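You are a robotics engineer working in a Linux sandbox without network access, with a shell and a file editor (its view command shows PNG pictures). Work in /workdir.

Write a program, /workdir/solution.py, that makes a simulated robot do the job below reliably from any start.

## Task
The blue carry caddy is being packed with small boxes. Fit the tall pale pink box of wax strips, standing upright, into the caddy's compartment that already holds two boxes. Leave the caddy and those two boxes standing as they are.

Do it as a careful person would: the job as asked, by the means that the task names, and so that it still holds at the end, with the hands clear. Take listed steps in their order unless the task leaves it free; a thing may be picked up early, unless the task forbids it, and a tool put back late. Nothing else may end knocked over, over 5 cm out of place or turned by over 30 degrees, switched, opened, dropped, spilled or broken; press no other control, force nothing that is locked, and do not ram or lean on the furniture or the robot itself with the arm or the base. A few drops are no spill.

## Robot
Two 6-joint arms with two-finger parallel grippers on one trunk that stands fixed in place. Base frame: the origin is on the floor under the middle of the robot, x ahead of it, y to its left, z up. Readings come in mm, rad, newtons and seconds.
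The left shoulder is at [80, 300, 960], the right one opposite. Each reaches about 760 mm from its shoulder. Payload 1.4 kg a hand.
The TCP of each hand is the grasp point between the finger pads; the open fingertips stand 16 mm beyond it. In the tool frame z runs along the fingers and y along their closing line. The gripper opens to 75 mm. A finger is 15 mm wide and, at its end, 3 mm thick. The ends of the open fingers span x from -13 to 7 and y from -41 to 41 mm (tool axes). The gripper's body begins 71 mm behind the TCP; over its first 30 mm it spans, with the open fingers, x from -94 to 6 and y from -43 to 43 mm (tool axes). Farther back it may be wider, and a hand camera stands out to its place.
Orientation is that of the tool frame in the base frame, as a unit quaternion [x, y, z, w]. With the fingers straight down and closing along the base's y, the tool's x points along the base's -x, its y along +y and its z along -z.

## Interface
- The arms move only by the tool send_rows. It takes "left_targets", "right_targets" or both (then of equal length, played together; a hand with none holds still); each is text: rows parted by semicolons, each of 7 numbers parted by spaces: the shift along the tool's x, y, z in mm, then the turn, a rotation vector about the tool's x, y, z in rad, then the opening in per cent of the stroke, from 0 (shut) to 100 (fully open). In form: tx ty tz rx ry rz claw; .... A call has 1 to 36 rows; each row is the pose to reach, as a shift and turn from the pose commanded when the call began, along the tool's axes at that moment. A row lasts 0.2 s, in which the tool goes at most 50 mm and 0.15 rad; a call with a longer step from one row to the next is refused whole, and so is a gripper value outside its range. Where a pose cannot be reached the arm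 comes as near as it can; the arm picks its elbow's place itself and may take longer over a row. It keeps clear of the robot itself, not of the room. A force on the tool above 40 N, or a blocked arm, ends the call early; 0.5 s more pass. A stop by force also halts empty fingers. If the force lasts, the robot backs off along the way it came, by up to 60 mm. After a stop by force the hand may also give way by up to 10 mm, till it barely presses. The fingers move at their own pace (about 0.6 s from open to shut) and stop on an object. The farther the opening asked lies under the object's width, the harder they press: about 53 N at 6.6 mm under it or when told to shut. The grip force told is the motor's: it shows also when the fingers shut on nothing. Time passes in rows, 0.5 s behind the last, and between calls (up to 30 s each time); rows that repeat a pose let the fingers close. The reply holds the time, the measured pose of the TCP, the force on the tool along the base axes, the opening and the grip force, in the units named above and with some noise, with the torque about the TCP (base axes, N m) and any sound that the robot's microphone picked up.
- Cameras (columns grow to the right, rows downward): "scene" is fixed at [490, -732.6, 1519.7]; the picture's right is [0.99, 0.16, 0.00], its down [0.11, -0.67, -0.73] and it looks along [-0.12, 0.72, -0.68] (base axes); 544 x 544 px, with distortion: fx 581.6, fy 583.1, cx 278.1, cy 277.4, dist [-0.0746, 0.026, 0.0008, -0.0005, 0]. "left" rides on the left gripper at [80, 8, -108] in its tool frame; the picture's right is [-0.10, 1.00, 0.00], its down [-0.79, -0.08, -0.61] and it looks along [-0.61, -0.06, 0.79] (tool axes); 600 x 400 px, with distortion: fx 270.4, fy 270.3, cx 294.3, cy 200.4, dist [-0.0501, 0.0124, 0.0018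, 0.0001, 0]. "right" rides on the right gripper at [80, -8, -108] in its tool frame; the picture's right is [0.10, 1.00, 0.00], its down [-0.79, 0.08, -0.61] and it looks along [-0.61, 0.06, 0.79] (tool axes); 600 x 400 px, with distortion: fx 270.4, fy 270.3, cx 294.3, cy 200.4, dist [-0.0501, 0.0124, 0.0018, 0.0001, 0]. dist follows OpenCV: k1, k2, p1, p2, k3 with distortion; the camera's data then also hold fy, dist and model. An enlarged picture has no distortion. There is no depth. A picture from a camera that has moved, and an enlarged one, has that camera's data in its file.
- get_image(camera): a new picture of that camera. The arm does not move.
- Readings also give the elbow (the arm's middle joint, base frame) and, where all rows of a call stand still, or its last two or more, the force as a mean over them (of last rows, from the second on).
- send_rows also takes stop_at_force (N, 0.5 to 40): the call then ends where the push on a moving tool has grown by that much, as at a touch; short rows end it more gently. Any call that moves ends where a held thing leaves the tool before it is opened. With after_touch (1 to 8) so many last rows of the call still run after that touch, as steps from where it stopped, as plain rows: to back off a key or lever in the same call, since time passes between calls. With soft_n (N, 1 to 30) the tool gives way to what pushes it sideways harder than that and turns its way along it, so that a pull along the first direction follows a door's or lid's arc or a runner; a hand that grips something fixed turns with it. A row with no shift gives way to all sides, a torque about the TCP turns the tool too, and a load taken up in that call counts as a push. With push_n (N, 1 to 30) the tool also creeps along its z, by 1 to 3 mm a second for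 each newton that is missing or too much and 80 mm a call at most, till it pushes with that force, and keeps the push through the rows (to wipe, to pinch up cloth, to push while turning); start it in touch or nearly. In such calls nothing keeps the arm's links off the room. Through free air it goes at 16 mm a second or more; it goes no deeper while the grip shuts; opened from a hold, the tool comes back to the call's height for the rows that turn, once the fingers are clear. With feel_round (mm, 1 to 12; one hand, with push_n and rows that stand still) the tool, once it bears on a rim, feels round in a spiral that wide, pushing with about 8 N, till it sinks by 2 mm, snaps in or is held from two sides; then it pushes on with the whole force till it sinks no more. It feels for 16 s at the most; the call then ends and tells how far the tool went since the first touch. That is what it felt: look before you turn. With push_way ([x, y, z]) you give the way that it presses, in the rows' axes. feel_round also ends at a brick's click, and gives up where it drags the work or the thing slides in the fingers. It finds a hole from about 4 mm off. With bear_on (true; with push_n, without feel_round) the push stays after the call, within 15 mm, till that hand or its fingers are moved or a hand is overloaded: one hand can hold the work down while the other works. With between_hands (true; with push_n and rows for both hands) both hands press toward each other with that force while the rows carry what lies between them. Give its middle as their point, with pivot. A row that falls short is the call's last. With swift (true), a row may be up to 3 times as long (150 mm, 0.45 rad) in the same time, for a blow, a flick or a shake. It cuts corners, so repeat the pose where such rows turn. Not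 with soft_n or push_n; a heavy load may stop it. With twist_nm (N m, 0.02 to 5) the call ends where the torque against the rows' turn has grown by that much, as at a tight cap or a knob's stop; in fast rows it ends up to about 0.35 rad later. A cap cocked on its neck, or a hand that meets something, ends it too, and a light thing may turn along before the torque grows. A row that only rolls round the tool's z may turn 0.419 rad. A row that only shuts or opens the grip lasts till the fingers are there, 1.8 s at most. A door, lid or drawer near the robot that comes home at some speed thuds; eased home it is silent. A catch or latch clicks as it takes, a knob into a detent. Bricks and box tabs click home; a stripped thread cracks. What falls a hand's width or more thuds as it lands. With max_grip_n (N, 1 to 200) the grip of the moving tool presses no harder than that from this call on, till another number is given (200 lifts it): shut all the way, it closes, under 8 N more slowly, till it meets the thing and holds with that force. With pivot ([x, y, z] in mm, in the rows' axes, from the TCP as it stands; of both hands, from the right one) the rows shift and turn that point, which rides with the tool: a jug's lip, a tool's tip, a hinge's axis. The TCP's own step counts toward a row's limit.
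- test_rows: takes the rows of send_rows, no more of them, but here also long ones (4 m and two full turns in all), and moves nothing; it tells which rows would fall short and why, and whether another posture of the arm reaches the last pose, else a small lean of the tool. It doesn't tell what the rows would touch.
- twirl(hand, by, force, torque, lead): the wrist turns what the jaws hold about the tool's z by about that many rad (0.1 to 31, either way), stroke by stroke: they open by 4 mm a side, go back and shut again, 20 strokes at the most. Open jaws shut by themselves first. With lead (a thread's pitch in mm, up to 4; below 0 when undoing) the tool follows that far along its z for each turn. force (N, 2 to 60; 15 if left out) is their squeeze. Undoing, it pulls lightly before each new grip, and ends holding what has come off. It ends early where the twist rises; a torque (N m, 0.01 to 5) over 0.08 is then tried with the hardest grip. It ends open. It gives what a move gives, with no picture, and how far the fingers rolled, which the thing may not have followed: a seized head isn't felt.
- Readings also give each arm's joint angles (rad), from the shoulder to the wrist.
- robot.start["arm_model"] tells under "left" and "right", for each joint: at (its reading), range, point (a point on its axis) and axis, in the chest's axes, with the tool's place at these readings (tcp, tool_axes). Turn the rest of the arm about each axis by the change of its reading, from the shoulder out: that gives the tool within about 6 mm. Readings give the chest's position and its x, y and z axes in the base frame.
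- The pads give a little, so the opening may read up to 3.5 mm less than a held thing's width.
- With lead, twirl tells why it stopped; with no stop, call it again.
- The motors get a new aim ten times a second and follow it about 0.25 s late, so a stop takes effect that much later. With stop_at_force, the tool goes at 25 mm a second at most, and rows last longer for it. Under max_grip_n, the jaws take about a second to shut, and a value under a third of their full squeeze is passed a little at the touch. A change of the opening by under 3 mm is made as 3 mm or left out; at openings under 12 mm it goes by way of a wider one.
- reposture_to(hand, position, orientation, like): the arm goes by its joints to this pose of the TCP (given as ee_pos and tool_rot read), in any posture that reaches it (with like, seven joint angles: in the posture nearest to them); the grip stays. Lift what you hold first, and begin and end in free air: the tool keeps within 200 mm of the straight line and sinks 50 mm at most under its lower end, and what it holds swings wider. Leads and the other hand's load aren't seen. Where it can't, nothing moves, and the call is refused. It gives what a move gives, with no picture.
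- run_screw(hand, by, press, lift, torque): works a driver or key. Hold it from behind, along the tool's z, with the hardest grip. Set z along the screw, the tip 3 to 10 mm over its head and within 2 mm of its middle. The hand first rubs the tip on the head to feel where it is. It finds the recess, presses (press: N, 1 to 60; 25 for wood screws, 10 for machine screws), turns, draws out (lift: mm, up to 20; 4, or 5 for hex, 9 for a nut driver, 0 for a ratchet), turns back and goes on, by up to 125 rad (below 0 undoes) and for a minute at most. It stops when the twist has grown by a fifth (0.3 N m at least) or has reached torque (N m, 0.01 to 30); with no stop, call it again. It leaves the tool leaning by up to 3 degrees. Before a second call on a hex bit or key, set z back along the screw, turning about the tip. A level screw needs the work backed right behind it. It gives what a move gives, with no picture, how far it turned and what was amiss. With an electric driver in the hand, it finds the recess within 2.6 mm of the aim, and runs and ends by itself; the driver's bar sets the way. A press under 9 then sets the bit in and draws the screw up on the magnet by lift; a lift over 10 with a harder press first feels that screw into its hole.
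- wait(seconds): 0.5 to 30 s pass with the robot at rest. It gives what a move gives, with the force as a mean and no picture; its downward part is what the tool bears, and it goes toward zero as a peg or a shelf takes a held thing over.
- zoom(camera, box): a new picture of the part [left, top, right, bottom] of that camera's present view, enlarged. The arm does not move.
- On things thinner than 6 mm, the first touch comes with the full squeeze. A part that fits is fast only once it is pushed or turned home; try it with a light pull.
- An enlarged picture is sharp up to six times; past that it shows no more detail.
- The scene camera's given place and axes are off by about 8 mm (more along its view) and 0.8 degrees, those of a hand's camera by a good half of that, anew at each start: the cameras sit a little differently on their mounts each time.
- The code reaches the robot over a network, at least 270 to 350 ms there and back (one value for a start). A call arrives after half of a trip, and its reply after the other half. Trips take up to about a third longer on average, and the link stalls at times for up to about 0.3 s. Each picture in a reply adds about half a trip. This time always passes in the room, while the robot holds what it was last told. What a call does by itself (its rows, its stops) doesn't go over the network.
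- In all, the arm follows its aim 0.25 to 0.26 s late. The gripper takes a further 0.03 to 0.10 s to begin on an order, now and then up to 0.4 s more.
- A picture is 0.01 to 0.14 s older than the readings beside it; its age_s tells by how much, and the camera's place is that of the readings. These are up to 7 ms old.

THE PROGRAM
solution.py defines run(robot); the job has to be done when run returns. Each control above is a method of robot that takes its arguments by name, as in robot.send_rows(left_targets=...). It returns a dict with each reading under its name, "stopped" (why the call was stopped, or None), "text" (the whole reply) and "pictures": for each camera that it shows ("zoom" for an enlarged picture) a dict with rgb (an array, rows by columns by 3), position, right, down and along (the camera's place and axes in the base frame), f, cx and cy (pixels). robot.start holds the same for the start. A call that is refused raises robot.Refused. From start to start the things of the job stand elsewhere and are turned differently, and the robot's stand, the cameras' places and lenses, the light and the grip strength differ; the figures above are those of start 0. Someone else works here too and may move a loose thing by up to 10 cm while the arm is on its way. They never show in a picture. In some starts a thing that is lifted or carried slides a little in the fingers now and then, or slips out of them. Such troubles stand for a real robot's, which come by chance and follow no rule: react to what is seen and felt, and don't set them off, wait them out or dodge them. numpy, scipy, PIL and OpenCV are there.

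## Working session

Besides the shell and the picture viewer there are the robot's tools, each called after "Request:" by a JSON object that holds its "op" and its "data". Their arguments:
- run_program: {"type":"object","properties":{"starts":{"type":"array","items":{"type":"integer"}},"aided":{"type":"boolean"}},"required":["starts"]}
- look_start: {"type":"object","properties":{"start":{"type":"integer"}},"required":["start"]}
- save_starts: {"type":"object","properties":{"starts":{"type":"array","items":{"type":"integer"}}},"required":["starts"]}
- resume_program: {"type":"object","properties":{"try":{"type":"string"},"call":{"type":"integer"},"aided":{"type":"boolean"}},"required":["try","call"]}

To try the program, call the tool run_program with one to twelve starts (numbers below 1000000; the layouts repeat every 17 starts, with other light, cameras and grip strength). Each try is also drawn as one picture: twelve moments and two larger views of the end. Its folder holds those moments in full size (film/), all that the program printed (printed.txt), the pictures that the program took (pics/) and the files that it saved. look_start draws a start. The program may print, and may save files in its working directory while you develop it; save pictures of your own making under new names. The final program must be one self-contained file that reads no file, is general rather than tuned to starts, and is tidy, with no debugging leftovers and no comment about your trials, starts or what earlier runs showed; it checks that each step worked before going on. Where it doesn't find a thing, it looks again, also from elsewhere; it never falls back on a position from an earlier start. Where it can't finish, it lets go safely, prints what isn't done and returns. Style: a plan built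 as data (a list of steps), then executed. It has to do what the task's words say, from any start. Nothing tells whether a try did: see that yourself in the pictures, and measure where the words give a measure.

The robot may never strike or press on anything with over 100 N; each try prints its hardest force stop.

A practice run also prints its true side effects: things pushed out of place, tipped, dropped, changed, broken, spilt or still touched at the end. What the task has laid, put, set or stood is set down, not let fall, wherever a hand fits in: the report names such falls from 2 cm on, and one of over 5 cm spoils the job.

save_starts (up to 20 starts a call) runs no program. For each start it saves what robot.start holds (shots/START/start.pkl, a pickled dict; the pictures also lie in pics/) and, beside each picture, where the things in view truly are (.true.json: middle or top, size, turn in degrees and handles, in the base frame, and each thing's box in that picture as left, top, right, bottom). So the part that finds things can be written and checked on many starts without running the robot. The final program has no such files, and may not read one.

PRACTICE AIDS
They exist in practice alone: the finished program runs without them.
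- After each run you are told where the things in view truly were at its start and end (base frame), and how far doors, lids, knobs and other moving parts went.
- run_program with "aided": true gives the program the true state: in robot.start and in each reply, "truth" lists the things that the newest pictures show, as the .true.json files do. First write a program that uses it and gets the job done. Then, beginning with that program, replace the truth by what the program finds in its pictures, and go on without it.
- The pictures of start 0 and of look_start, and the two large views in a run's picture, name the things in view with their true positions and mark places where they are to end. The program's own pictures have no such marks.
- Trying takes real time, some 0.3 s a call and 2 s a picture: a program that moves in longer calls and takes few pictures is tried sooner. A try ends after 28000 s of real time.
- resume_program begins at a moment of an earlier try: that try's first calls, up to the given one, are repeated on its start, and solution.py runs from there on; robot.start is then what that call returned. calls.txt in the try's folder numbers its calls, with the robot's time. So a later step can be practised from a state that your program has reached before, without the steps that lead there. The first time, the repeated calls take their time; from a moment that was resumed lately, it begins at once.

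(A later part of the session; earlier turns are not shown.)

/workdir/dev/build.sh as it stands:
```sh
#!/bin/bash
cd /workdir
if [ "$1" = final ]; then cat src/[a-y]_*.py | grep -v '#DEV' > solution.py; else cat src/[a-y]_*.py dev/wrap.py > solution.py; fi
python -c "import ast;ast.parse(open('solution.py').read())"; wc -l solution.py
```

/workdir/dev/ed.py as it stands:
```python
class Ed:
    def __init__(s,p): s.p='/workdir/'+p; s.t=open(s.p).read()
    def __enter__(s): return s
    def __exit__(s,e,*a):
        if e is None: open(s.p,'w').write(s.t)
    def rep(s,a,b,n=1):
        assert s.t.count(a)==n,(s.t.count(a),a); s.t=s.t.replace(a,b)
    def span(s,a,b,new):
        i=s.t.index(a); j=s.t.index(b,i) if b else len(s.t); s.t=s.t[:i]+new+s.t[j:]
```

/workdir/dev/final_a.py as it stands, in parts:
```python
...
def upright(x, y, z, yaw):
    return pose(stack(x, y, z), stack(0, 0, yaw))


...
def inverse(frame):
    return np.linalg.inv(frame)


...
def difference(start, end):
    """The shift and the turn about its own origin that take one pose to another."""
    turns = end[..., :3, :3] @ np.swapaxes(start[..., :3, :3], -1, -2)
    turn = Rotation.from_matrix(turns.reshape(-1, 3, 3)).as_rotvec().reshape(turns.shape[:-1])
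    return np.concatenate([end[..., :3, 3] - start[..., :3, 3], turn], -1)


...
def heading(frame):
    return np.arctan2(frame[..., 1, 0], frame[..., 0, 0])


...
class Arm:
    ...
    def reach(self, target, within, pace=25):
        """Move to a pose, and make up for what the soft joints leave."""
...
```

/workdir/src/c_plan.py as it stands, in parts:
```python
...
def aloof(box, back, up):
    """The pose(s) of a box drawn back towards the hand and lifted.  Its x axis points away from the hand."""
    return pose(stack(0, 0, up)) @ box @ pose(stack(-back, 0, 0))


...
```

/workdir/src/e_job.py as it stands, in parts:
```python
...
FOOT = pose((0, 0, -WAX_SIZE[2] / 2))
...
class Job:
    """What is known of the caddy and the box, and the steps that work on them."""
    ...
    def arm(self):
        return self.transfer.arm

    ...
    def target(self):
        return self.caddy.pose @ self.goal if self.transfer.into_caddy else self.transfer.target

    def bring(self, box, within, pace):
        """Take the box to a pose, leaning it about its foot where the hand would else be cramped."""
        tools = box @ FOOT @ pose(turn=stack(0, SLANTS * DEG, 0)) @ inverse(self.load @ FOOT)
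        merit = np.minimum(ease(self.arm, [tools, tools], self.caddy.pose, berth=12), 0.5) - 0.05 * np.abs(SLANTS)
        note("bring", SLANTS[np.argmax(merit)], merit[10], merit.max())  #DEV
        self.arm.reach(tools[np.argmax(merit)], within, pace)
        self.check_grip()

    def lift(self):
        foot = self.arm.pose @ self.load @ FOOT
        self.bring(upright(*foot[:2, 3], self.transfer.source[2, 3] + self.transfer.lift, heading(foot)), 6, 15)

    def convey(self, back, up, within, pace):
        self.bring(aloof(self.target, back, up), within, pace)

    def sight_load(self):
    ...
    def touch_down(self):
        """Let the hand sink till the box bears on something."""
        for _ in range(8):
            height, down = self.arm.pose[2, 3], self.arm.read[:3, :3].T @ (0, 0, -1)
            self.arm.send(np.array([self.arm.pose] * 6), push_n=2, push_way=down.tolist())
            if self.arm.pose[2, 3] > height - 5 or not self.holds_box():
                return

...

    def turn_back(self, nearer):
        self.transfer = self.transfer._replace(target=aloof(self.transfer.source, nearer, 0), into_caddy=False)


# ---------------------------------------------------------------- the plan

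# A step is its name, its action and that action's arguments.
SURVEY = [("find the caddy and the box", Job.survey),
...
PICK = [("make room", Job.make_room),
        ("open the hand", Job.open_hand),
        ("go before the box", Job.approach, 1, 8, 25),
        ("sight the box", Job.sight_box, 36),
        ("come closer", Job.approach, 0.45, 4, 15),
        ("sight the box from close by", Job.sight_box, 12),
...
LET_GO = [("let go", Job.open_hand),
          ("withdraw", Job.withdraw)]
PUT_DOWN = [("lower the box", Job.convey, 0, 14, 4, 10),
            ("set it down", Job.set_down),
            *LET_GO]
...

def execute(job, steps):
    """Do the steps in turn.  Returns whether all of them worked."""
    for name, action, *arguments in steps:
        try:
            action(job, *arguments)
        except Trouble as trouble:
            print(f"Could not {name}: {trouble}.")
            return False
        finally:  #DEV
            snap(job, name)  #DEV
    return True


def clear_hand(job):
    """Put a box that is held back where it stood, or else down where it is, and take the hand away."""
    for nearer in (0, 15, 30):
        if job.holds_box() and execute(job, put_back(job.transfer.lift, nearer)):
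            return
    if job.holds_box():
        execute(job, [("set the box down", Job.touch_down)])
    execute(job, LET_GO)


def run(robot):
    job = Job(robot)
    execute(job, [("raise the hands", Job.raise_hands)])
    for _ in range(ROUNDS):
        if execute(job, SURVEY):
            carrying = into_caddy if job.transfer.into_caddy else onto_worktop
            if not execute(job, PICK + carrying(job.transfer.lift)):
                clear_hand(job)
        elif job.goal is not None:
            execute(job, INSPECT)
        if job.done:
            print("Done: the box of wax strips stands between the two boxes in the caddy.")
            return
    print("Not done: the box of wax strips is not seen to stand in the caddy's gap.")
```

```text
truly, at the end (base frame, mm): wax strips box middle [574.0, -118.0, 921.0], turned 30.0 degrees; spray bottle trigger middle [470.0, 487.0, 1075.0], turned to -0.0 degrees (shut 0.0, open 20.0); spray bottle middle [470.0, 450.0, 985.0], turned -90.0 degrees; washing machine power button middle [282.0, 430.0, 760.0], slid to -0.0 (shut 0.0, open 2.0); washing machine start button middle [282.0, 325.0, 760.0], slid to -0.0 (shut 0.0, open 2.0); tumble dryer power button middle [262.0, -210.0, 760.0], slid to -0.0 (shut 0.0, open 2.0); tumble dryer start button middle [262.0, -315.0, 760.0], slid to -0.0 (shut 0.0, open 2.0); cotton buds box middle [574.0, -230.0, 896.0], turned -90.0 degrees; tumble dryer program dial middle [254.0, -55.0, 776.0], turned to 0.0 degrees (shut 0.0, open 315.0); washing machine program dial middle [274.0, 585.0, 776.0], turned to 0.0 degrees (shut 0.0, open 315.0); tumble dryer water tank middle [336.0, 128.0, 768.0], slid to 0.0 (shut 0.0, open 200.0); carry caddy middle [633.0, -120.0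, 955.0], turned -90.0 degrees; cotton buds box middle [574.0, -10.0, 896.0], turned -90.0 degrees
truly, parts that move: tumble dryer power button slides from 0 (shut) to 2 (open) mm: -0 at the start, -0 to -0 on the way, -0 at the end; tumble dryer water tank slides from 0 (shut) to 200 (open) mm: 0 at the start, 0 to 0 on the way, 0 at the end; spray bottle trigger turns from 0 (shut) to 20 (open) degrees: -0 at the start, -0 to -0 on the way, -0 at the end; tumble dryer program dial turns from 0 (shut) to 315 (open) degrees: 0 at the start, 0 to 0 on the way, 0 at the end; washing machine program dial turns from 0 (shut) to 315 (open) degrees: 0 at the start, 0 to 0 on the way, 0 at the end; tumble dryer start button slides from 0 (shut) to 2 (open) mm: -0 at the start, -0 to -0 on the way, -0 at the end; washing machine start button slides from 0 (shut) to 2 (open) mm: -0 at the start, -0 to -0 on the way, -0 at the end; washing machine power button slides from 0 (shut) to 2 (open) mm: -0 at the start, -0 to -0 on the way, -0 at the end
Could not keep hold of the box: the box has slid too far in the fingers.
Could not lift it clear: the right arm does not get where it should.
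Could not lift it clear: the right arm does not get where it should.
Could not lift it clear: the right arm does not get where it should.
Done: the box of wax strips stands between the two boxes in the caddy.

start 106: the program ran to its end; ended at 103 s after 56 calls; force stops 0; side effects: none; picture: runs/018_start106/film.png
truly, at the start (base frame, mm): wax strips box middle [367.0, 199.0, 917.0], turned 177.0 degrees; caddy top [538.0, -70.0, 854.0], turned -90.0 degrees; tumble dryer start button middle [262.0, -265.0, 760.0], slid to -0.0 (shut 0.0, open 2.0); tumble dryer water tank middle [336.0, 178.0, 768.0], slid to 0.0 (shut 0.0, open 200.0); tumble dryer power button middle [262.0, -160.0, 760.0], slid to -0.0 (shut 0.0, open 2.0); spray bottle middle [470.0, 500.0, 985.0], turned -90.0 degrees; cotton buds box middle [538.0, -180.0, 896.0], turned -90.0 degrees; contact lenses box middle [650.0, 210.0, 875.0], turned -90.0 degrees; cotton buds box middle [538.0, 40.0, 896.0], turned -90.0 degrees; tumble dryer program dial middle [254.0, -5.0, 776.0], turned to 0.0 degrees (shut 0.0, open 315.0); washing machine program dial middle [274.0, 635.0, 776.0], turned to 0.0 degrees (shut 0.0, open 315.0); carry caddy middle [597.0, -70.0, 955.0], turned -90.0 degrees
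truly, at the end (base frame, mm): wax strips box middle [540.0, -73.0, 921.0], turned 151.0 degrees; caddy top [539.0, -70.0, 854.0], turned -90.0 degrees; spray bottle trigger middle [470.0, 537.0, 1075.0], turned to -0.0 degrees (shut 0.0, open 20.0); spray bottle middle [470.0, 500.0, 985.0], turned -90.0 degrees; cotton buds box middle [539.0, -180.0, 896.0], turned -90.0 degrees; washing machine power button middle [282.0, 480.0, 760.0], slid to -0.0 (shut 0.0, open 2.0); tumble dryer program dial middle [254.0, -5.0, 776.0], turned to 0.0 degrees (shut 0.0, open 315.0); tumble dryer water tank middle [336.0, 178.0, 768.0], slid to 0.0 (shut 0.0, open 200.0); carry caddy middle [597.0, -70.0, 955.0], turned -90.0 degrees; washing machine program dial middle [274.0, 635.0, 776.0], turned to 0.0 degrees (shut 0.0, open 315.0); cotton buds box middle [539.0, 40.0, 896.0], turned -90.0 degrees
truly, parts that move: tumble dryer start button slides from 0 (shut) to 2 (open) mm: -0 at the start, -0 to -0 on the way, -0 at the end; tumble dryer water tank slides from 0 (shut) to 200 (open) mm: 0 at the start, 0 to 0 on the way, 0 at the end; tumble dryer power button slides from 0 (shut) to 2 (open) mm: -0 at the start, -0 to -0 on the way, -0 at the end; tumble dryer program dial turns from 0 (shut) to 315 (open) degrees: 0 at the start, 0 to 0 on the way, 0 at the end; washing machine program dial turns from 0 (shut) to 315 (open) degrees: 0 at the start, 0 to 0 on the way, 0 at the end; spray bottle trigger turns from 0 (shut) to 20 (open) degrees: -0 at the start, -0 to -0 on the way, -0 at the end; washing machine power button slides from 0 (shut) to 2 (open) mm: -0 at the start, -0 to -0 on the way, -0 at the end
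Done: the box of wax strips stands between the two boxes in the caddy.

start 107: the program ran to its end; ended at 165 s after 86 calls; force stops 0; side effects: none; picture: runs/018_start107/film.png
truly, at the start (base frame, mm): wax strips box middle [540.0, 151.0, 917.0], turned -160.0 degrees; caddy top [625.0, -170.0, 854.0], turned -90.0 degrees; washing machine start button middle [332.0, 275.0, 760.0], slid to -0.0 (shut 0.0, open 2.0); washing machine power button middle [332.0, 380.0, 760.0], slid to -0.0 (shut 0.0, open 2.0); spray bottle middle [520.0, 400.0, 985.0], turned -90.0 degrees; cotton buds box middle [625.0, -280.0, 896.0], turned -90.0 degrees; tumble dryer program dial middle [304.0, -105.0, 776.0], turned to 0.0 degrees (shut 0.0, open 315.0); tumble dryer water tank middle [386.0, 78.0, 768.0], slid to 0.0 (shut 0.0, open 200.0); carry caddy middle [684.0, -170.0, 955.0], turned -90.0 degrees; cotton buds box middle [625.0, -60.0, 896.0], turned -90.0 degrees; squeegee middle [600.0, 650.0, 862.0], turned -90.0 degrees; washing machine soap drawer middle [415.0, 716.0, 770.0], slid to 0.0 (shut 0.0, open 200.0)
truly, at the end (base frame, mm): wax strips box middle [635.0, -167.0, 921.0], turned -159.0 degrees; spray bottle trigger middle [520.0, 437.0, 1075.0], turned to -0.0 degrees (shut 0.0, open 20.0); spray bottle middle [520.0, 400.0, 985.0], turned -90.0 degrees; tumble dryer power button middle [312.0, -260.0, 760.0], slid to -0.0 (shut 0.0, open 2.0); tumble dryer program dial middle [304.0, -105.0, 776.0], turned to 0.0 degrees (shut 0.0, open 315.0); washing machine power button middle [332.0, 380.0, 760.0], slid to -0.0 (shut 0.0, open 2.0); washing machine program dial middle [324.0, 535.0, 776.0], turned to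 0.0 degrees (shut 0.0, open 315.0); washing machine start button middle [332.0, 275.0, 760.0], slid to -0.0 (shut 0.0, open 2.0); tumble dryer start button middle [312.0, -365.0, 760.0], slid to -0.0 (shut 0.0, open 2.0); cotton buds box middle [626.0, -280.0, 896.0], turned -90.0 degrees; cotton buds box middle [626.0, -60.0, 896.0], turned -90.0 degrees; tumble dryer water tank middle [386.0, 78.0, 768.0], slid to 0.0 (shut 0.0, open 200.0); carry caddy middle [684.0, -170.0, 955.0], turned -90.0 degrees
truly, parts that move: washing machine start button slides from 0 (shut) to 2 (open) mm: -0 at the start, -0 to -0 on the way, -0 at the end; washing machine power button slides from 0 (shut) to 2 (open) mm: -0 at the start, -0 to -0 on the way, -0 at the end; tumble dryer program dial turns from 0 (shut) to 315 (open) degrees: 0 at the start, 0 to 0 on the way, 0 at the end; tumble dryer water tank slides from 0 (shut) to 200 (open) mm: 0 at the start, 0 to 0 on the way, 0 at the end; washing machine soap drawer slides from 0 (shut) to 200 (open) mm: 0 at the start, 0 to 0 on the way, 0 at the end; tumble dryer power button slides from 0 (shut) to 2 (open) mm: -0 at the start, -0 to -0 on the way, -0 at the end; tumble dryer start button slides from 0 (shut) to 2 (open) mm: -0 at the start, -0 to -0 on the way, -0 at the end; spray bottle trigger turns from 0 (shut) to 20 (open) degrees: -0 at the start, -0 to -0 on the way, -0 at the end
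Done: the box of wax strips stands between the two boxes in the caddy.

start 108: the program ran to its end; ended at 90 s after 49 calls; force stops 0; side effects: none; picture: runs/018_start108/film.png
truly, at the start (base frame, mm): wax strips box middle [438.0, 98.0, 917.0], turned -108.0 degrees; washing machine start button middle [382.0, 325.0, 760.0], slid to -0.0 (shut 0.0, open 2.0); tumble dryer start button middle [362.0, -315.0, 760.0], slid to -0.0 (shut 0.0, open 2.0); tumble dryer power button middle [362.0, -210.0, 760.0], slid to -0.0 (shut 0.0, open 2.0); washing machine power button middle [382.0, 430.0, 760.0], slid to -0.0 (shut 0.0, open 2.0); cotton buds box middle [591.0, -294.0, 896.0], turned -90.0 degrees; tumble dryer water tank middle [436.0, 128.0, 768.0], slid to 0.0 (shut 0.0, open 200.0); spray bottle middle [570.0, 450.0, 985.0], turned -90.0 degrees; tumble dryer program dial middle [354.0, -55.0, 776.0], turned to 0.0 degrees (shut 0.0, open 315.0); carry caddy middle [650.0, -184.0, 955.0], turned -90.0 degrees; cotton buds box middle [591.0, -74.0, 896.0], turned -90.0 degrees; contact lenses box middle [703.0, 96.0, 875.0], turned -90.0 degrees
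truly, at the end (base frame, mm): wax strips box middle [600.0, -184.0, 921.0], turned 180.0 degrees; spray bottle trigger middle [570.0, 487.0, 1075.0], turned to -0.0 degrees (shut 0.0, open 20.0); spray bottle middle [570.0, 450.0, 985.0], turned -90.0 degrees; tumble dryer power button middle [362.0, -210.0, 760.0], slid to -0.0 (shut 0.0, open 2.0); washing machine start button middle [382.0, 325.0, 760.0], slid to -0.0 (shut 0.0, open 2.0); washing machine power button middle [382.0, 430.0, 760.0], slid to -0.0 (shut 0.0, open 2.0); tumble dryer start button middle [362.0, -315.0, 760.0], slid to -0.0 (shut 0.0, open 2.0); tumble dryer program dial middle [354.0, -55.0, 776.0], turned to 0.0 degrees (shut 0.0, open 315.0); cotton buds box middle [592.0, -294.0, 896.0], turned -90.0 degrees; washing machine program dial middle [374.0, 585.0, 776.0], turned to 0.0 degrees (shut 0.0, open 315.0); cotton buds box middle [592.0, -74.0, 896.0], turned -90.0 degrees; carry caddy middle [650.0, -184.0, 955.0], turned -90.0 degrees; tumble dryer water tank middle [436.0, 128.0, 768.0], slid to 0.0 (shut 0.0, open 200.0)
truly, parts that move: washing machine start button slides from 0 (shut) to 2 (open) mm: -0 at the start, -0 to -0 on the way, -0 at the end; tumble dryer start button slides from 0 (shut) to 2 (open) mm: -0 at the start, -0 to -0 on the way, -0 at the end; tumble dryer power button slides from 0 (shut) to 2 (open) mm: -0 at the start, -0 to -0 on the way, -0 at the end; washing machine power button slides from 0 (shut) to 2 (open) mm: -0 at the start, -0 to -0 on the way, -0 at the end; tumble dryer water tank slides from 0 (shut) to 200 (open) mm: 0 at the start, 0 to 0 on the way, 0 at the end; tumble dryer program dial turns from 0 (shut) to 315 (open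) degrees: 0 at the start, 0 to 0 on the way, 0 at the end; spray bottle trigger turns from 0 (shut) to 20 (open) degrees: -0 at the start, -0 to -0 on the way, -0 at the end; washing machine program dial turns from 0 (shut) to 315 (open) degrees: 0 at the start, 0 to 0 on the way, 0 at the end
Done: the box of wax strips stands between the two boxes in the caddy.

start 109: the program ran to its end; ended at 94 s after 50 calls; force stops 0; side effects: none; picture: runs/018_start109/film.png
truly, at the start (base frame, mm): wax strips box middle [508.0, 28.0, 917.0], turned 34.0 degrees; washing machine start button middle [332.0, 275.0, 760.0], slid to -0.0 (shut 0.0, open 2.0); washing machine power button middle [332.0, 380.0, 760.0], slid to -0.0 (shut 0.0, open 2.0); spray bottle middle [520.0, 400.0, 985.0], turned -90.0 degrees; tumble dryer program dial middle [304.0, -105.0, 776.0], turned to 0.0 degrees (shut 0.0, open 315.0); tumble dryer water tank middle [386.0, 78.0, 768.0], slid to 0.0 (shut 0.0, open 200.0); cotton buds box middle [651.0, -280.0, 896.0], turned -90.0 degrees; spray bottle trigger middle [520.0, 437.0, 1075.0], turned to -0.0 degrees (shut 0.0, open 20.0); washing machine program dial middle [324.0, 535.0, 776.0], turned to 0.0 degrees (shut 0.0, open 315.0); carry caddy middle [710.0, -170.0, 955.0], turned -90.0 degrees; cotton buds box middle [651.0, -60.0, 896.0], turned -90.0 degrees; contact lenses box middle [763.0, 110.0, 875.0], turned -90.0 degrees; squeegee middle [600.0, 650.0, 862.0], turned -90.0 degrees
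truly, at the end (base frame, mm): wax strips box middle [663.0, -165.0, 921.0], turned -1.0 degrees; spray bottle trigger middle [520.0, 437.0, 1075.0], turned to -0.0 degrees (shut 0.0, open 20.0); spray bottle middle [520.0, 400.0, 985.0], turned -90.0 degrees; washing machine power button middle [332.0, 380.0, 760.0], slid to -0.0 (shut 0.0, open 2.0); tumble dryer power button middle [312.0, -260.0, 760.0], slid to -0.0 (shut 0.0, open 2.0); tumble dryer program dial middle [304.0, -105.0, 776.0], turned to 0.0 degrees (shut 0.0, open 315.0); washing machine start button middle [332.0, 275.0, 760.0], slid to -0.0 (shut 0.0, open 2.0); washing machine program dial middle [324.0, 535.0, 776.0], turned to 0.0 degrees (shut 0.0, open 315.0); tumble dryer start button middle [312.0, -365.0, 760.0], slid to -0.0 (shut 0.0, open 2.0); cotton buds box middle [652.0, -280.0, 896.0], turned -90.0 degrees; tumble dryer water tank middle [386.0, 78.0, 768.0], slid to 0.0 (shut 0.0, open 200.0)
truly, parts that move: washing machine start button slides from 0 (shut) to 2 (open) mm: -0 at the start, -0 to -0 on the way, -0 at the end; washing machine power button slides from 0 (shut) to 2 (open) mm: -0 at the start, -0 to -0 on the way, -0 at the end; tumble dryer program dial turns from 0 (shut) to 315 (open) degrees: 0 at the start, 0 to 0 on the way, 0 at the end; tumble dryer water tank slides from 0 (shut) to 200 (open) mm: 0 at the start, 0 to 0 on the way, 0 at the end; spray bottle trigger turns from 0 (shut) to 20 (open) degrees: -0 at the start, -0 to -0 on the way, -0 at the end; washing machine program dial turns from 0 (shut) to 315 (open) degrees: 0 at the start, 0 to 0 on the way, 0 at the end; tumble dryer power button slides from 0 (shut) to 2 (open) mm: -0 at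 the start, -0 to -0 on the way, -0 at the end; tumble dryer start button slides from 0 (shut) to 2 (open) mm: -0 at the start, -0 to -0 on the way, -0 at the end
Done: the box of wax strips stands between the two boxes in the caddy.

start 110: the program ran to its end; ended at 89 s after 49 calls; force stops 0; side effects: none; picture: runs/018_start110/film.png
truly, at the start (base frame, mm): wax strips box middle [449.0, 48.0, 917.0], turned 29.0 degrees; caddy top [491.0, -232.0, 854.0], turned -90.0 degrees; washing machine start button middle [282.0, 275.0, 760.0], slid to -0.0 (shut 0.0, open 2.0); tumble dryer power button middle [262.0, -260.0, 760.0], slid to -0.0 (shut 0.0, open 2.0); tumble dryer start button middle [262.0, -365.0, 760.0], slid to -0.0 (shut 0.0, open 2.0); washing machine power button middle [282.0, 380.0, 760.0], slid to -0.0 (shut 0.0, open 2.0); cotton buds box middle [491.0, -342.0, 896.0], turned -90.0 degrees; spray bottle middle [470.0, 400.0, 985.0], turned -90.0 degrees; tumble dryer program dial middle [254.0, -105.0, 776.0], turned to 0.0 degrees (shut 0.0, open 315.0); tumble dryer water tank middle [336.0, 78.0, 768.0], slid to 0.0 (shut 0.0, open 200.0); carry caddy middle [550.0, -232.0, 955.0], turned -90.0 degrees; cotton buds box middle [491.0, -122.0, 896.0], turned -90.0 degrees; washing machine program dial middle [274.0, 535.0, 776.0], turned to 0.0 degrees (shut 0.0, open 315.0); spray bottle trigger middle [470.0, 437.0, 1075.0], turned to -0.0 degrees (shut 0.0, open 20.0); contact lenses box middle [603.0, 48.0, 875.0], turned -90.0 degrees; squeegee middle [550.0, 650.0, 862.0], turned -90.0 degrees
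truly, at the end (base frame, mm): wax strips box middle [499.0, -229.0, 921.0], turned -1.0 degrees; caddy top [492.0, -232.0, 854.0], turned -90.0 degrees; spray bottle trigger middle [470.0, 437.0, 1075.0], turned to -0.0 degrees (shut 0.0, open 20.0); spray bottle middle [470.0, 400.0, 985.0], turned -90.0 degrees; cotton buds box middle [492.0, -122.0, 896.0], turned -90.0 degrees; cotton buds box middle [492.0, -342.0, 896.0], turned -90.0 degrees; carry caddy middle [550.0, -232.0, 955.0], turned -90.0 degrees; washing machine power button middle [282.0, 380.0, 760.0], slid to -0.0 (shut 0.0, open 2.0); tumble dryer power button middle [262.0, -260.0, 760.0], slid to -0.0 (shut 0.0, open 2.0); tumble dryer program dial middle [254.0, -105.0, 776.0], turned to 0.0 degrees (shut 0.0, open 315.0); washing machine start button middle [282.0, 275.0, 760.0], slid to -0.0 (shut 0.0, open 2.0); washing machine program dial middle [274.0, 535.0, 776.0], turned to 0.0 degrees (shut 0.0, open 315.0); tumble dryer start button middle [262.0, -365.0, 760.0], slid to -0.0 (shut 0.0, open 2.0); tumble dryer water tank middle [336.0, 78.0, 768.0], slid to 0.0 (shut 0.0, open 200.0)
truly, parts that move: washing machine start button slides from 0 (shut) to 2 (open) mm: -0 at the start, -0 to -0 on the way, -0 at the end; tumble dryer power button slides from 0 (shut) to 2 (open) mm: -0 at the start, -0 to -0 on the way, -0 at the end; tumble dryer start button slides from 0 (shut) to 2 (open) mm: -0 at the start, -0 to -0 on the way, -0 at the end; washing machine power button slides from 0 (shut) to 2 (open) mm: -0 at the start, -0 to -0 on the way, -0 at the end; tumble dryer program dial turns from 0 (shut) to 315 (open) degrees: 0 at the start, 0 to 0 on the way, 0 at the end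; tumble dryer water tank slides from 0 (shut) to 200 (open) mm: 0 at the start, 0 to 0 on the way, 0 at the end; washing machine program dial turns from 0 (shut) to 315 (open) degrees: 0 at the start, 0 to 0 on the way, 0 at the end; spray bottle trigger turns from 0 (shut) to 20 (open) degrees: -0 at the start, -0 to -0 on the way, -0 at the end
Done: the box of wax strips stands between the two boxes in the caddy.

start 111: the program ran to its end; ended at 113 s after 61 calls; force stops 0; side effects: none; picture: runs/018_start111/film.png
truly, at the start (base frame, mm): wax strips box middle [435.0, 218.0, 917.0], turned -148.0 degrees; caddy top [447.0, -120.0, 854.0], turned -90.0 degrees; washing machine start button middle [332.0, 325.0, 760.0], slid to -0.0 (shut 0.0, open 2.0); tumble dryer start button middle [312.0, -315.0, 760.0], slid to -0.0 (shut 0.0, open 2.0); washing machine power button middle [332.0, 430.0, 760.0], slid to -0.0 (shut 0.0, open 2.0); cotton buds box middle [447.0, -230.0, 896.0], turned -90.0 degrees; tumble dryer water tank middle [386.0, 128.0, 768.0], slid to 0.0 (shut 0.0, open 200.0); tumble dryer power button middle [312.0, -210.0, 760.0], slid to -0.0 (shut 0.0, open 2.0); spray bottle middle [520.0, 450.0, 985.0], turned -90.0 degrees; contact lenses box middle [559.0, 160.0, 875.0], turned -90.0 degrees; carry caddy middle [506.0, -120.0, 955.0], turned -90.0 degrees; cotton buds box middle [447.0, -10.0, 896.0], turned -90.0 degrees; tumble dryer program dial middle [304.0, -55.0, 776.0], turned to 0.0 degrees (shut 0.0, open 315.0)
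truly, at the end (base frame, mm): wax strips box middle [455.0, -128.0, 921.0], turned 151.0 degrees; caddy top [447.0, -120.0, 854.0], turned -90.0 degrees; cotton buds box middle [447.0, -230.0, 896.0], turned -90.0 degrees; cotton buds box middle [447.0, -10.0, 896.0], turned -90.0 degrees; tumble dryer water tank middle [386.0, 128.0, 768.0], slid to 0.0 (shut 0.0, open 200.0); spray bottle middle [520.0, 450.0, 985.0], turned -90.0 degrees; contact lenses box middle [559.0, 160.0, 875.0], turned -90.0 degrees; carry caddy middle [506.0, -120.0, 955.0], turned -90.0 degrees; tumble dryer program dial middle [304.0, -55.0, 776.0], turned to 0.0 degrees (shut 0.0, open 315.0)
truly, parts that move: washing machine start button slides from 0 (shut) to 2 (open) mm: -0 at the start, -0 to -0 on the way, -0 at the end; tumble dryer start button slides from 0 (shut) to 2 (open) mm: -0 at the start, -0 to -0 on the way, -0 at the end; washing machine power button slides from 0 (shut) to 2 (open) mm: -0 at the start, -0 to -0 on the way, -0 at the end; tumble dryer water tank slides from 0 (shut) to 200 (open) mm: 0 at the start, 0 to 0 on the way, 0 at the end; tumble dryer power button slides from 0 (shut) to 2 (open) mm: -0 at the start, -0 to -0 on the way, -0 at the end; tumble dryer program dial turns from 0 (shut) to 315 (open) degrees: 0 at the start, 0 to 0 on the way, 0 at the end; spray bottle trigger turns from 0 (shut) to 20 (open) degrees: -0 at the start, -0 to -0 on the way, -0 at the end; washing machine program dial turns from 0 (shut) to 315 (open) degrees: 0 at the start, 0 to 0 on the way, 0 at the end
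Done: the box of wax strips stands between the two boxes in the caddy.

start 112: the program ran to its end; ended at 160 s after 86 calls; force stops 0; side effects: none; picture: runs/018_start112/film.png
truly, at the start (base frame, mm): wax strips box middle [360.0, 231.0, 917.0], turned -69.0 degrees; washing machine start button middle [332.0, 375.0, 760.0], slid to -0.0 (shut 0.0, open 2.0); tumble dryer water tank middle [386.0, 178.0, 768.0], slid to 0.0 (shut 0.0, open 200.0); contact lenses box middle [547.0, 210.0, 875.0], turned -90.0 degrees; tumble dryer start button middle [312.0, -265.0, 760.0], slid to -0.0 (shut 0.0, open 2.0); washing machine power button middle [332.0, 480.0, 760.0], slid to -0.0 (shut 0.0, open 2.0); cotton buds box middle [435.0, -180.0, 896.0], turned -90.0 degrees; spray bottle middle [520.0, 500.0, 985.0], turned -90.0 degrees; cotton buds box middle [435.0, 40.0, 896.0], turned -90.0 degrees; tumble dryer power button middle [312.0, -160.0, 760.0], slid to -0.0 (shut 0.0, open 2.0); spray bottle trigger middle [520.0, 537.0, 1075.0], turned to -0.0 degrees (shut 0.0, open 20.0); tumble dryer program dial middle [304.0, -5.0, 776.0], turned to 0.0 degrees (shut 0.0, open 315.0); carry caddy middle [494.0, -70.0, 955.0], turned -90.0 degrees; washing machine program dial middle [324.0, 635.0, 776.0], turned to 0.0 degrees (shut 0.0, open 315.0)
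truly, at the end (base frame, mm): wax strips box middle [438.0, -69.0, 921.0], turned 1.0 degrees; cotton buds box middle [436.0, -180.0, 896.0], turned -90.0 degrees; spray bottle trigger middle [520.0, 537.0, 1075.0], turned to -0.0 degrees (shut 0.0, open 20.0); spray bottle middle [520.0, 500.0, 985.0], turned -90.0 degrees; carry caddy middle [494.0, -70.0, 955.0], turned -90.0 degrees; tumble dryer start button middle [312.0, -265.0, 760.0], slid to -0.0 (shut 0.0, open 2.0); washing machine start button middle [332.0, 375.0, 760.0], slid to -0.0 (shut 0.0, open 2.0); tumble dryer power button middle [312.0, -160.0, 760.0], slid to -0.0 (shut 0.0, open 2.0); washing machine power button middle [332.0, 480.0, 760.0], slid to -0.0 (shut 0.0, open 2.0); cotton buds box middle [436.0, 40.0, 896.0], turned -90.0 degrees; contact lenses box middle [547.0, 210.0, 875.0], turned -90.0 degrees; tumble dryer program dial middle [304.0, -5.0, 776.0], turned to 0.0 degrees (shut 0.0, open 315.0); tumble dryer water tank middle [386.0, 178.0, 768.0], slid to 0.0 (shut 0.0, open 200.0); washing machine program dial middle [324.0, 635.0, 776.0], turned to 0.0 degrees (shut 0.0, open 315.0)
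truly, parts that move: washing machine start button slides from 0 (shut) to 2 (open) mm: -0 at the start, -0 to -0 on the way, -0 at the end; tumble dryer water tank slides from 0 (shut) to 200 (open) mm: 0 at the start, 0 to 0 on the way, 0 at the end; tumble dryer start button slides from 0 (shut) to 2 (open) mm: -0 at the start, -0 to -0 on the way, -0 at the end; washing machine power button slides from 0 (shut) to 2 (open) mm: -0 at the start, -0 to -0 on the way, -0 at the end; tumble dryer power button slides from 0 (shut) to 2 (open) mm: -0 at the start, -0 to -0 on the way, -0 at the end; spray bottle trigger turns from 0 (shut) to 20 (open) degrees: -0 at the start, -0 to -0 on the way, -0 at the end; tumble dryer program dial turns from 0 (shut) to 315 (open) degrees: 0 at the start, 0 to 0 on the way, 0 at the end; washing machine program dial turns from 0 (shut) to 315 (open) degrees: 0 at the start, 0 to 0 on the way, 0 at the end
Done: the box of wax strips stands between the two boxes in the caddy.

start 113: the program ran to its end; ended at 156 s after 86 calls; force stops 0; side effects: none; picture: runs/018_start113/film.png
truly, at the start (base frame, mm): wax strips box middle [457.0, 204.0, 917.0], turned -113.0 degrees; caddy top [438.0, -120.0, 854.0], turned -90.0 degrees; washing machine start button middle [332.0, 325.0, 760.0], slid to -0.0 (shut 0.0, open 2.0); tumble dryer start button middle [312.0, -315.0, 760.0], slid to -0.0 (shut 0.0, open 2.0); washing machine power button middle [332.0, 430.0, 760.0], slid to -0.0 (shut 0.0, open 2.0); cotton buds box middle [438.0, -230.0, 896.0], turned -90.0 degrees; tumble dryer water tank middle [386.0, 128.0, 768.0], slid to 0.0 (shut 0.0, open 200.0); tumble dryer power button middle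 [312.0, -210.0, 760.0], slid to -0.0 (shut 0.0, open 2.0); spray bottle middle [520.0, 450.0, 985.0], turned -90.0 degrees; contact lenses box middle [550.0, 160.0, 875.0], turned -90.0 degrees; carry caddy middle [497.0, -120.0, 955.0], turned -90.0 degrees; cotton buds box middle [438.0, -10.0, 896.0], turned -90.0 degrees; tumble dryer program dial middle [304.0, -55.0, 776.0], turned to 0.0 degrees (shut 0.0, open 315.0)
truly, at the end (base frame, mm): wax strips box middle [441.0, -123.0, 921.0], turned 161.0 degrees; caddy top [439.0, -120.0, 854.0], turned -90.0 degrees; cotton buds box middle [439.0, -230.0, 896.0], turned -90.0 degrees; spray bottle trigger middle [520.0, 487.0, 1075.0], turned to -0.0 degrees (shut 0.0, open 20.0); spray bottle middle [520.0, 450.0, 985.0], turned -90.0 degrees; carry caddy middle [497.0, -120.0, 955.0], turned -90.0 degrees; cotton buds box middle [439.0, -10.0, 896.0], turned -90.0 degrees; washing machine power button middle [332.0, 430.0, 760.0], slid to -0.0 (shut 0.0, open 2.0); washing machine start button middle [332.0, 325.0, 760.0], slid to -0.0 (shut 0.0, open 2.0); tumble dryer program dial middle [304.0, -55.0, 776.0], turned to 0.0 degrees (shut 0.0, open 315.0); washing machine program dial middle [324.0, 585.0, 776.0], turned to 0.0 degrees (shut 0.0, open 315.0); contact lenses box middle [550.0, 160.0, 875.0], turned -90.0 degrees; tumble dryer water tank middle [386.0, 128.0, 768.0], slid to 0.0 (shut 0.0, open 200.0)
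truly, parts that move: washing machine start button slides from 0 (shut) to 2 (open) mm: -0 at the start, -0 to -0 on the way, -0 at the end; tumble dryer start button slides from 0 (shut) to 2 (open) mm: -0 at the start, -0 to -0 on the way, -0 at the end; washing machine power button slides from 0 (shut) to 2 (open) mm: -0 at the start, -0 to -0 on the way, -0 at the end; tumble dryer water tank slides from 0 (shut) to 200 (open) mm: 0 at the start, 0 to 0 on the way, 0 at the end; tumble dryer power button slides from 0 (shut) to 2 (open) mm: -0 at the start, -0 to -0 on the way, -0 at the end; tumble dryer program dial turns from 0 (shut) to 315 (open) degrees: 0 at the start, 0 to 0 on the way, 0 at the end; spray bottle trigger turns from 0 (shut) to 20 (open) degrees: -0 at the start, -0 to -0 on the way, -0 at the end; washing machine program dial turns from 0 (shut) to 315 (open) degrees: 0 at the start, 0 to 0 on the way, 0 at the end
Done: the box of wax strips stands between the two boxes in the caddy.
```

```bash
cd /workdir; md5sum solution.py dev/final_a.py; ls runs/018_start103 runs/018_start103/pics | head -30; sed -n '20,50p' runs/018_start103/calls.txt | tr '\n' ';'; cat dev/mont.py
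```

```text
bf1693d7c02a6d9314ed5cf5c34a843a  solution.py
bf1693d7c02a6d9314ed5cf5c34a843a  dev/final_a.py
runs/018_start103:
calls.txt
film
film.png
pics
printed.txt
solution.py

runs/018_start103/pics:
000_left.json
000_left.png
000_right.json
000_right.png
000_scene.json
000_scene.png
002_left.json
002_left.png
005_right.json
005_right.png
008_left.json
008_left.png
009_right.json
009_right.png
010_scene.json
010_scene.png
015_right.json
015_right.png
021_right.json
021_right.png
022_scene.json
20 39.6 s get_image;21 40.2 s get_image;22 43.8 s send_rows;23 44.1 s get_image;24 44.7 s get_image;25 49.0 s send_rows;26 49.3 s get_image;27 49.9 s get_image;28 53.6 s send_rows;29 54.0 s get_image;30 54.5 s get_image;31 55.4 s get_image;32 55.9 s get_image;33 57.8 s send_rows;34 58.2 s get_image;35 58.7 s get_image;36 60.3 s send_rows;37 60.6 s get_image;38 61.1 s get_image;39 62.6 s send_rows;40 64.3 s send_rows;41 66.4 s send_rows;42 68.4 s send_rows;43 70.5 s send_rows;44 72.5 s send_rows;45 74.6 s send_rows;46 76.6 s send_rows;47 78.7 s send_rows;48 80.2 s send_rows;49 81.8 s send_rows;50 84.3 s send_rows;import cv2,numpy as np,sys,os
def mont(files,out,cols=3,w=600,h=400):
    ims=[]
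    for f in files:
        im=cv2.imread(f) if isinstance(f,str) else f
        s=min(w/im.shape[1],h/im.shape[0]); im=cv2.resize(im,None,fx=s,fy=s,interpolation=cv2.INTER_AREA)
        c=np.zeros((h,w,3),np.uint8); c[:im.shape[0],:im.shape[1]]=im[:h,:w]
        if isinstance(f,str): cv2.putText(c,os.path.basename(f)[:-4],(3,14),0,.5,(0,255,255),1)
        ims.append(c)
    while len(ims)%cols: ims.append(ims[0]*0)
    cv2.imwrite(out,np.vstack([np.hstack(ims[k:k+cols]) for k in range(0,len(ims),cols)]))
if __name__=='__main__':
    cols,w,h=map(int,sys.argv[1].split(','))
    mont(sys.argv[2:],'/workdir/pics/m.png',cols,w,h)
```

View /workdir/runs/018_start103/film.png

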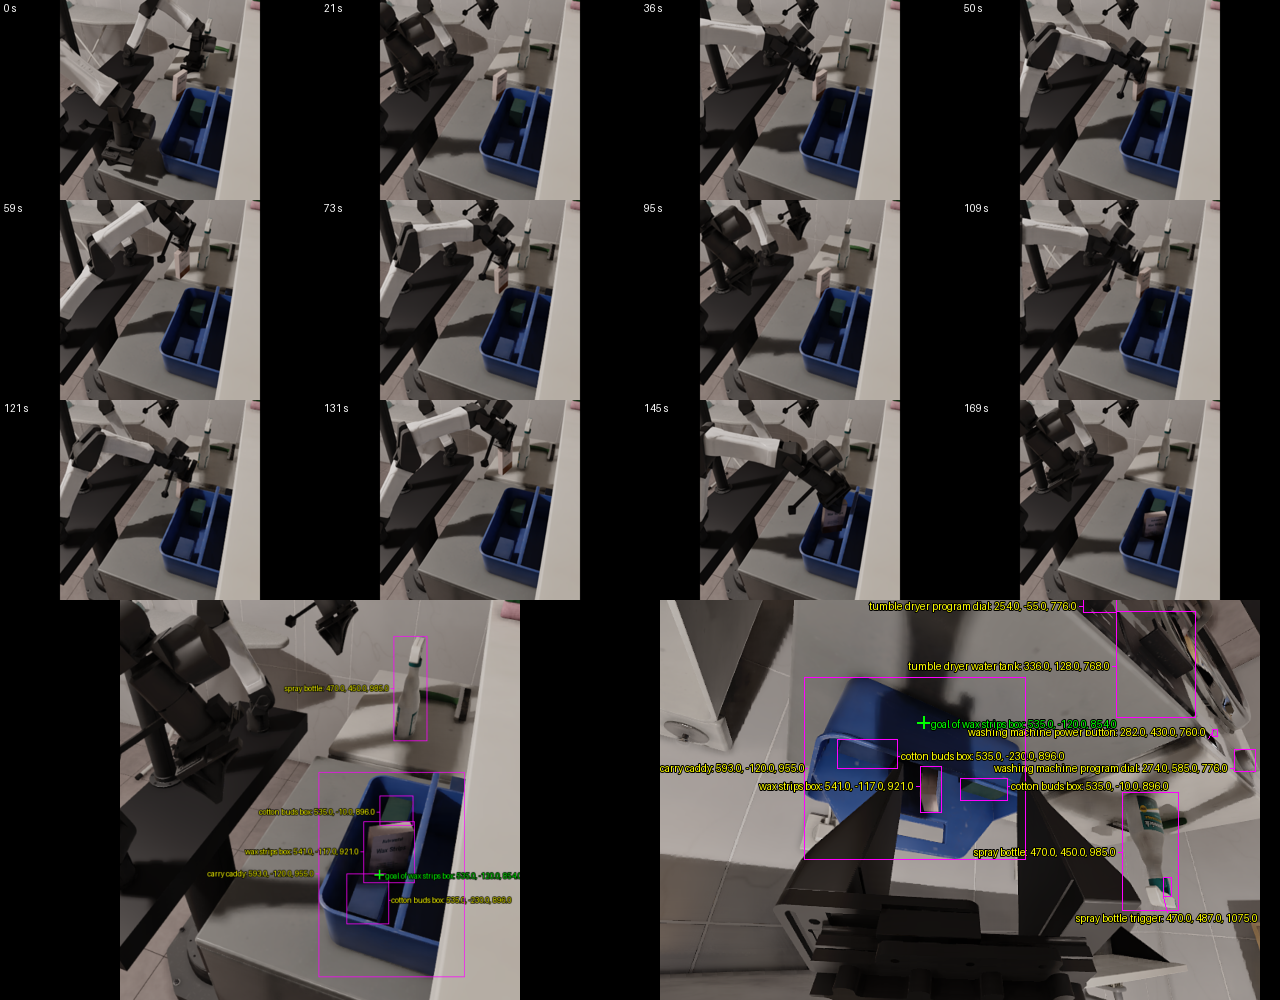

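```bash
cd /workdir/dev; python - <<'E'
from ed import Ed
with Ed('src/e_job.py') as e:
    e.rep('''        foot = self.arm.pose @ self.load @ FOOT
        self.bring(upright(*foot[:2, 3], self.transfer.source[2, 3] + self.transfer.lift, heading(foot)), 6, 15)

    def convey(self, back, up, within, pace):
        self.bring(aloof(self.target, back, up), within, pace)
''','''        top = self.arm.pose @ self.load @ inverse(FOOT)
        self.bring(upright(*top[:2, 3], self.transfer.source[2, 3] + self.transfer.lift, heading(top)), 6, 15)

    def convey(self, back, within, pace):
        self.bring(aloof(self.target, back, self.transfer.lift), within, pace)

    def lower(self, up, within):
        self.bring(aloof(self.target, 0, up), within, 10)
''')
    e.rep('for _ in range(8):\n            height','for _ in range(20):\n            height')
    e.rep('''    def turn_back(self, nearer):
        self.transfer = self.transfer._replace(target=aloof(self.transfer.source, nearer, 0), into_caddy=False)
''','''    def turn_back(self, nearer):
        """Make the box's old place the target.  From close above it a low way will do, which asks less reach."""
        source, lift = self.transfer.source, self.transfer.lift
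        if np.linalg.norm(difference(source, self.arm.pose @ self.load @ inverse(FOOT))[:2]) < 50:
            lift = min(lift, 40)
        self.transfer = self.transfer._replace(target=aloof(source, nearer, 0), lift=lift, into_caddy=False)
''')
s=open('/workdir/src/e_job.py').read()
a=s.index('PUT_DOWN = ['); b=s.index('def execute(')
s=s[:a]+'''PUT_DOWN = [("lower the box", Job.lower, 14, 4),
            ("set it down", Job.set_down),
            *LET_GO]
INSPECT = [("check the result", Job.inspect)]
ONTO_WORKTOP = [("sight the box in the hand", Job.sight_load),
                ("carry it across", Job.convey, 0, 6, 15),
                ("sight it again", Job.sight_load),
                *PUT_DOWN]
INTO_CADDY = [("keep hold of the box", Job.check_hold, False),
              ("carry it before the caddy", Job.convey, 60, 10, 20),
              ("sight the caddy", Job.check_hold, True),
              ("carry it over the gap", Job.convey, 0, 5, 15),
              ("sight the gap", Job.check_hold, True),
              ("centre it over the gap", Job.convey, 0, 6, 10),
              ("lower it halfway", Job.lower, 65, 6),
              ("sight it in the gap", Job.sight_load),
              *PUT_DOWN,
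              *INSPECT]


def put_back(nearer):
    return [("sight the box in the hand", Job.sight_load),
            ("turn back", Job.turn_back, nearer),
            ("hold it upright and clear", Job.lift),
            *ONTO_WORKTOP]


'''+s[b:]
s=s.replace('put_back(job.transfer.lift, nearer)','put_back(nearer)')
s=s.replace('''            carrying = into_caddy if job.transfer.into_caddy else onto_worktop
            if not execute(job, PICK + carrying(job.transfer.lift)):
''','''            if not execute(job, PICK + (INTO_CADDY if job.transfer.into_caddy else ONTO_WORKTOP)):
''')
open('/workdir/src/e_job.py','w').write(s)
E
./build.sh; tail -32 ../src/e_job.py
```

```text
1120 solution.py
            action(job, *arguments)
        except Trouble as trouble:
            print(f"Could not {name}: {trouble}.")
            return False
        finally:  #DEV
            snap(job, name)  #DEV
    return True


def clear_hand(job):
    """Put a box that is held back where it stood, or else down where it is, and take the hand away."""
    for nearer in (0, 15, 30):
        if job.holds_box() and execute(job, put_back(nearer)):
            return
    if job.holds_box():
        execute(job, [("set the box down", Job.touch_down)])
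    execute(job, LET_GO)


def run(robot):
    job = Job(robot)
    execute(job, [("raise the hands", Job.raise_hands)])
    for _ in range(ROUNDS):
        if execute(job, SURVEY):
            if not execute(job, PICK + (INTO_CADDY if job.transfer.into_caddy else ONTO_WORKTOP)):
                clear_hand(job)
        elif job.goal is not None:
            execute(job, INSPECT)
        if job.done:
            print("Done: the box of wax strips stands between the two boxes in the caddy.")
            return
    print("Not done: the box of wax strips is not seen to stand in the caddy's gap.")
```

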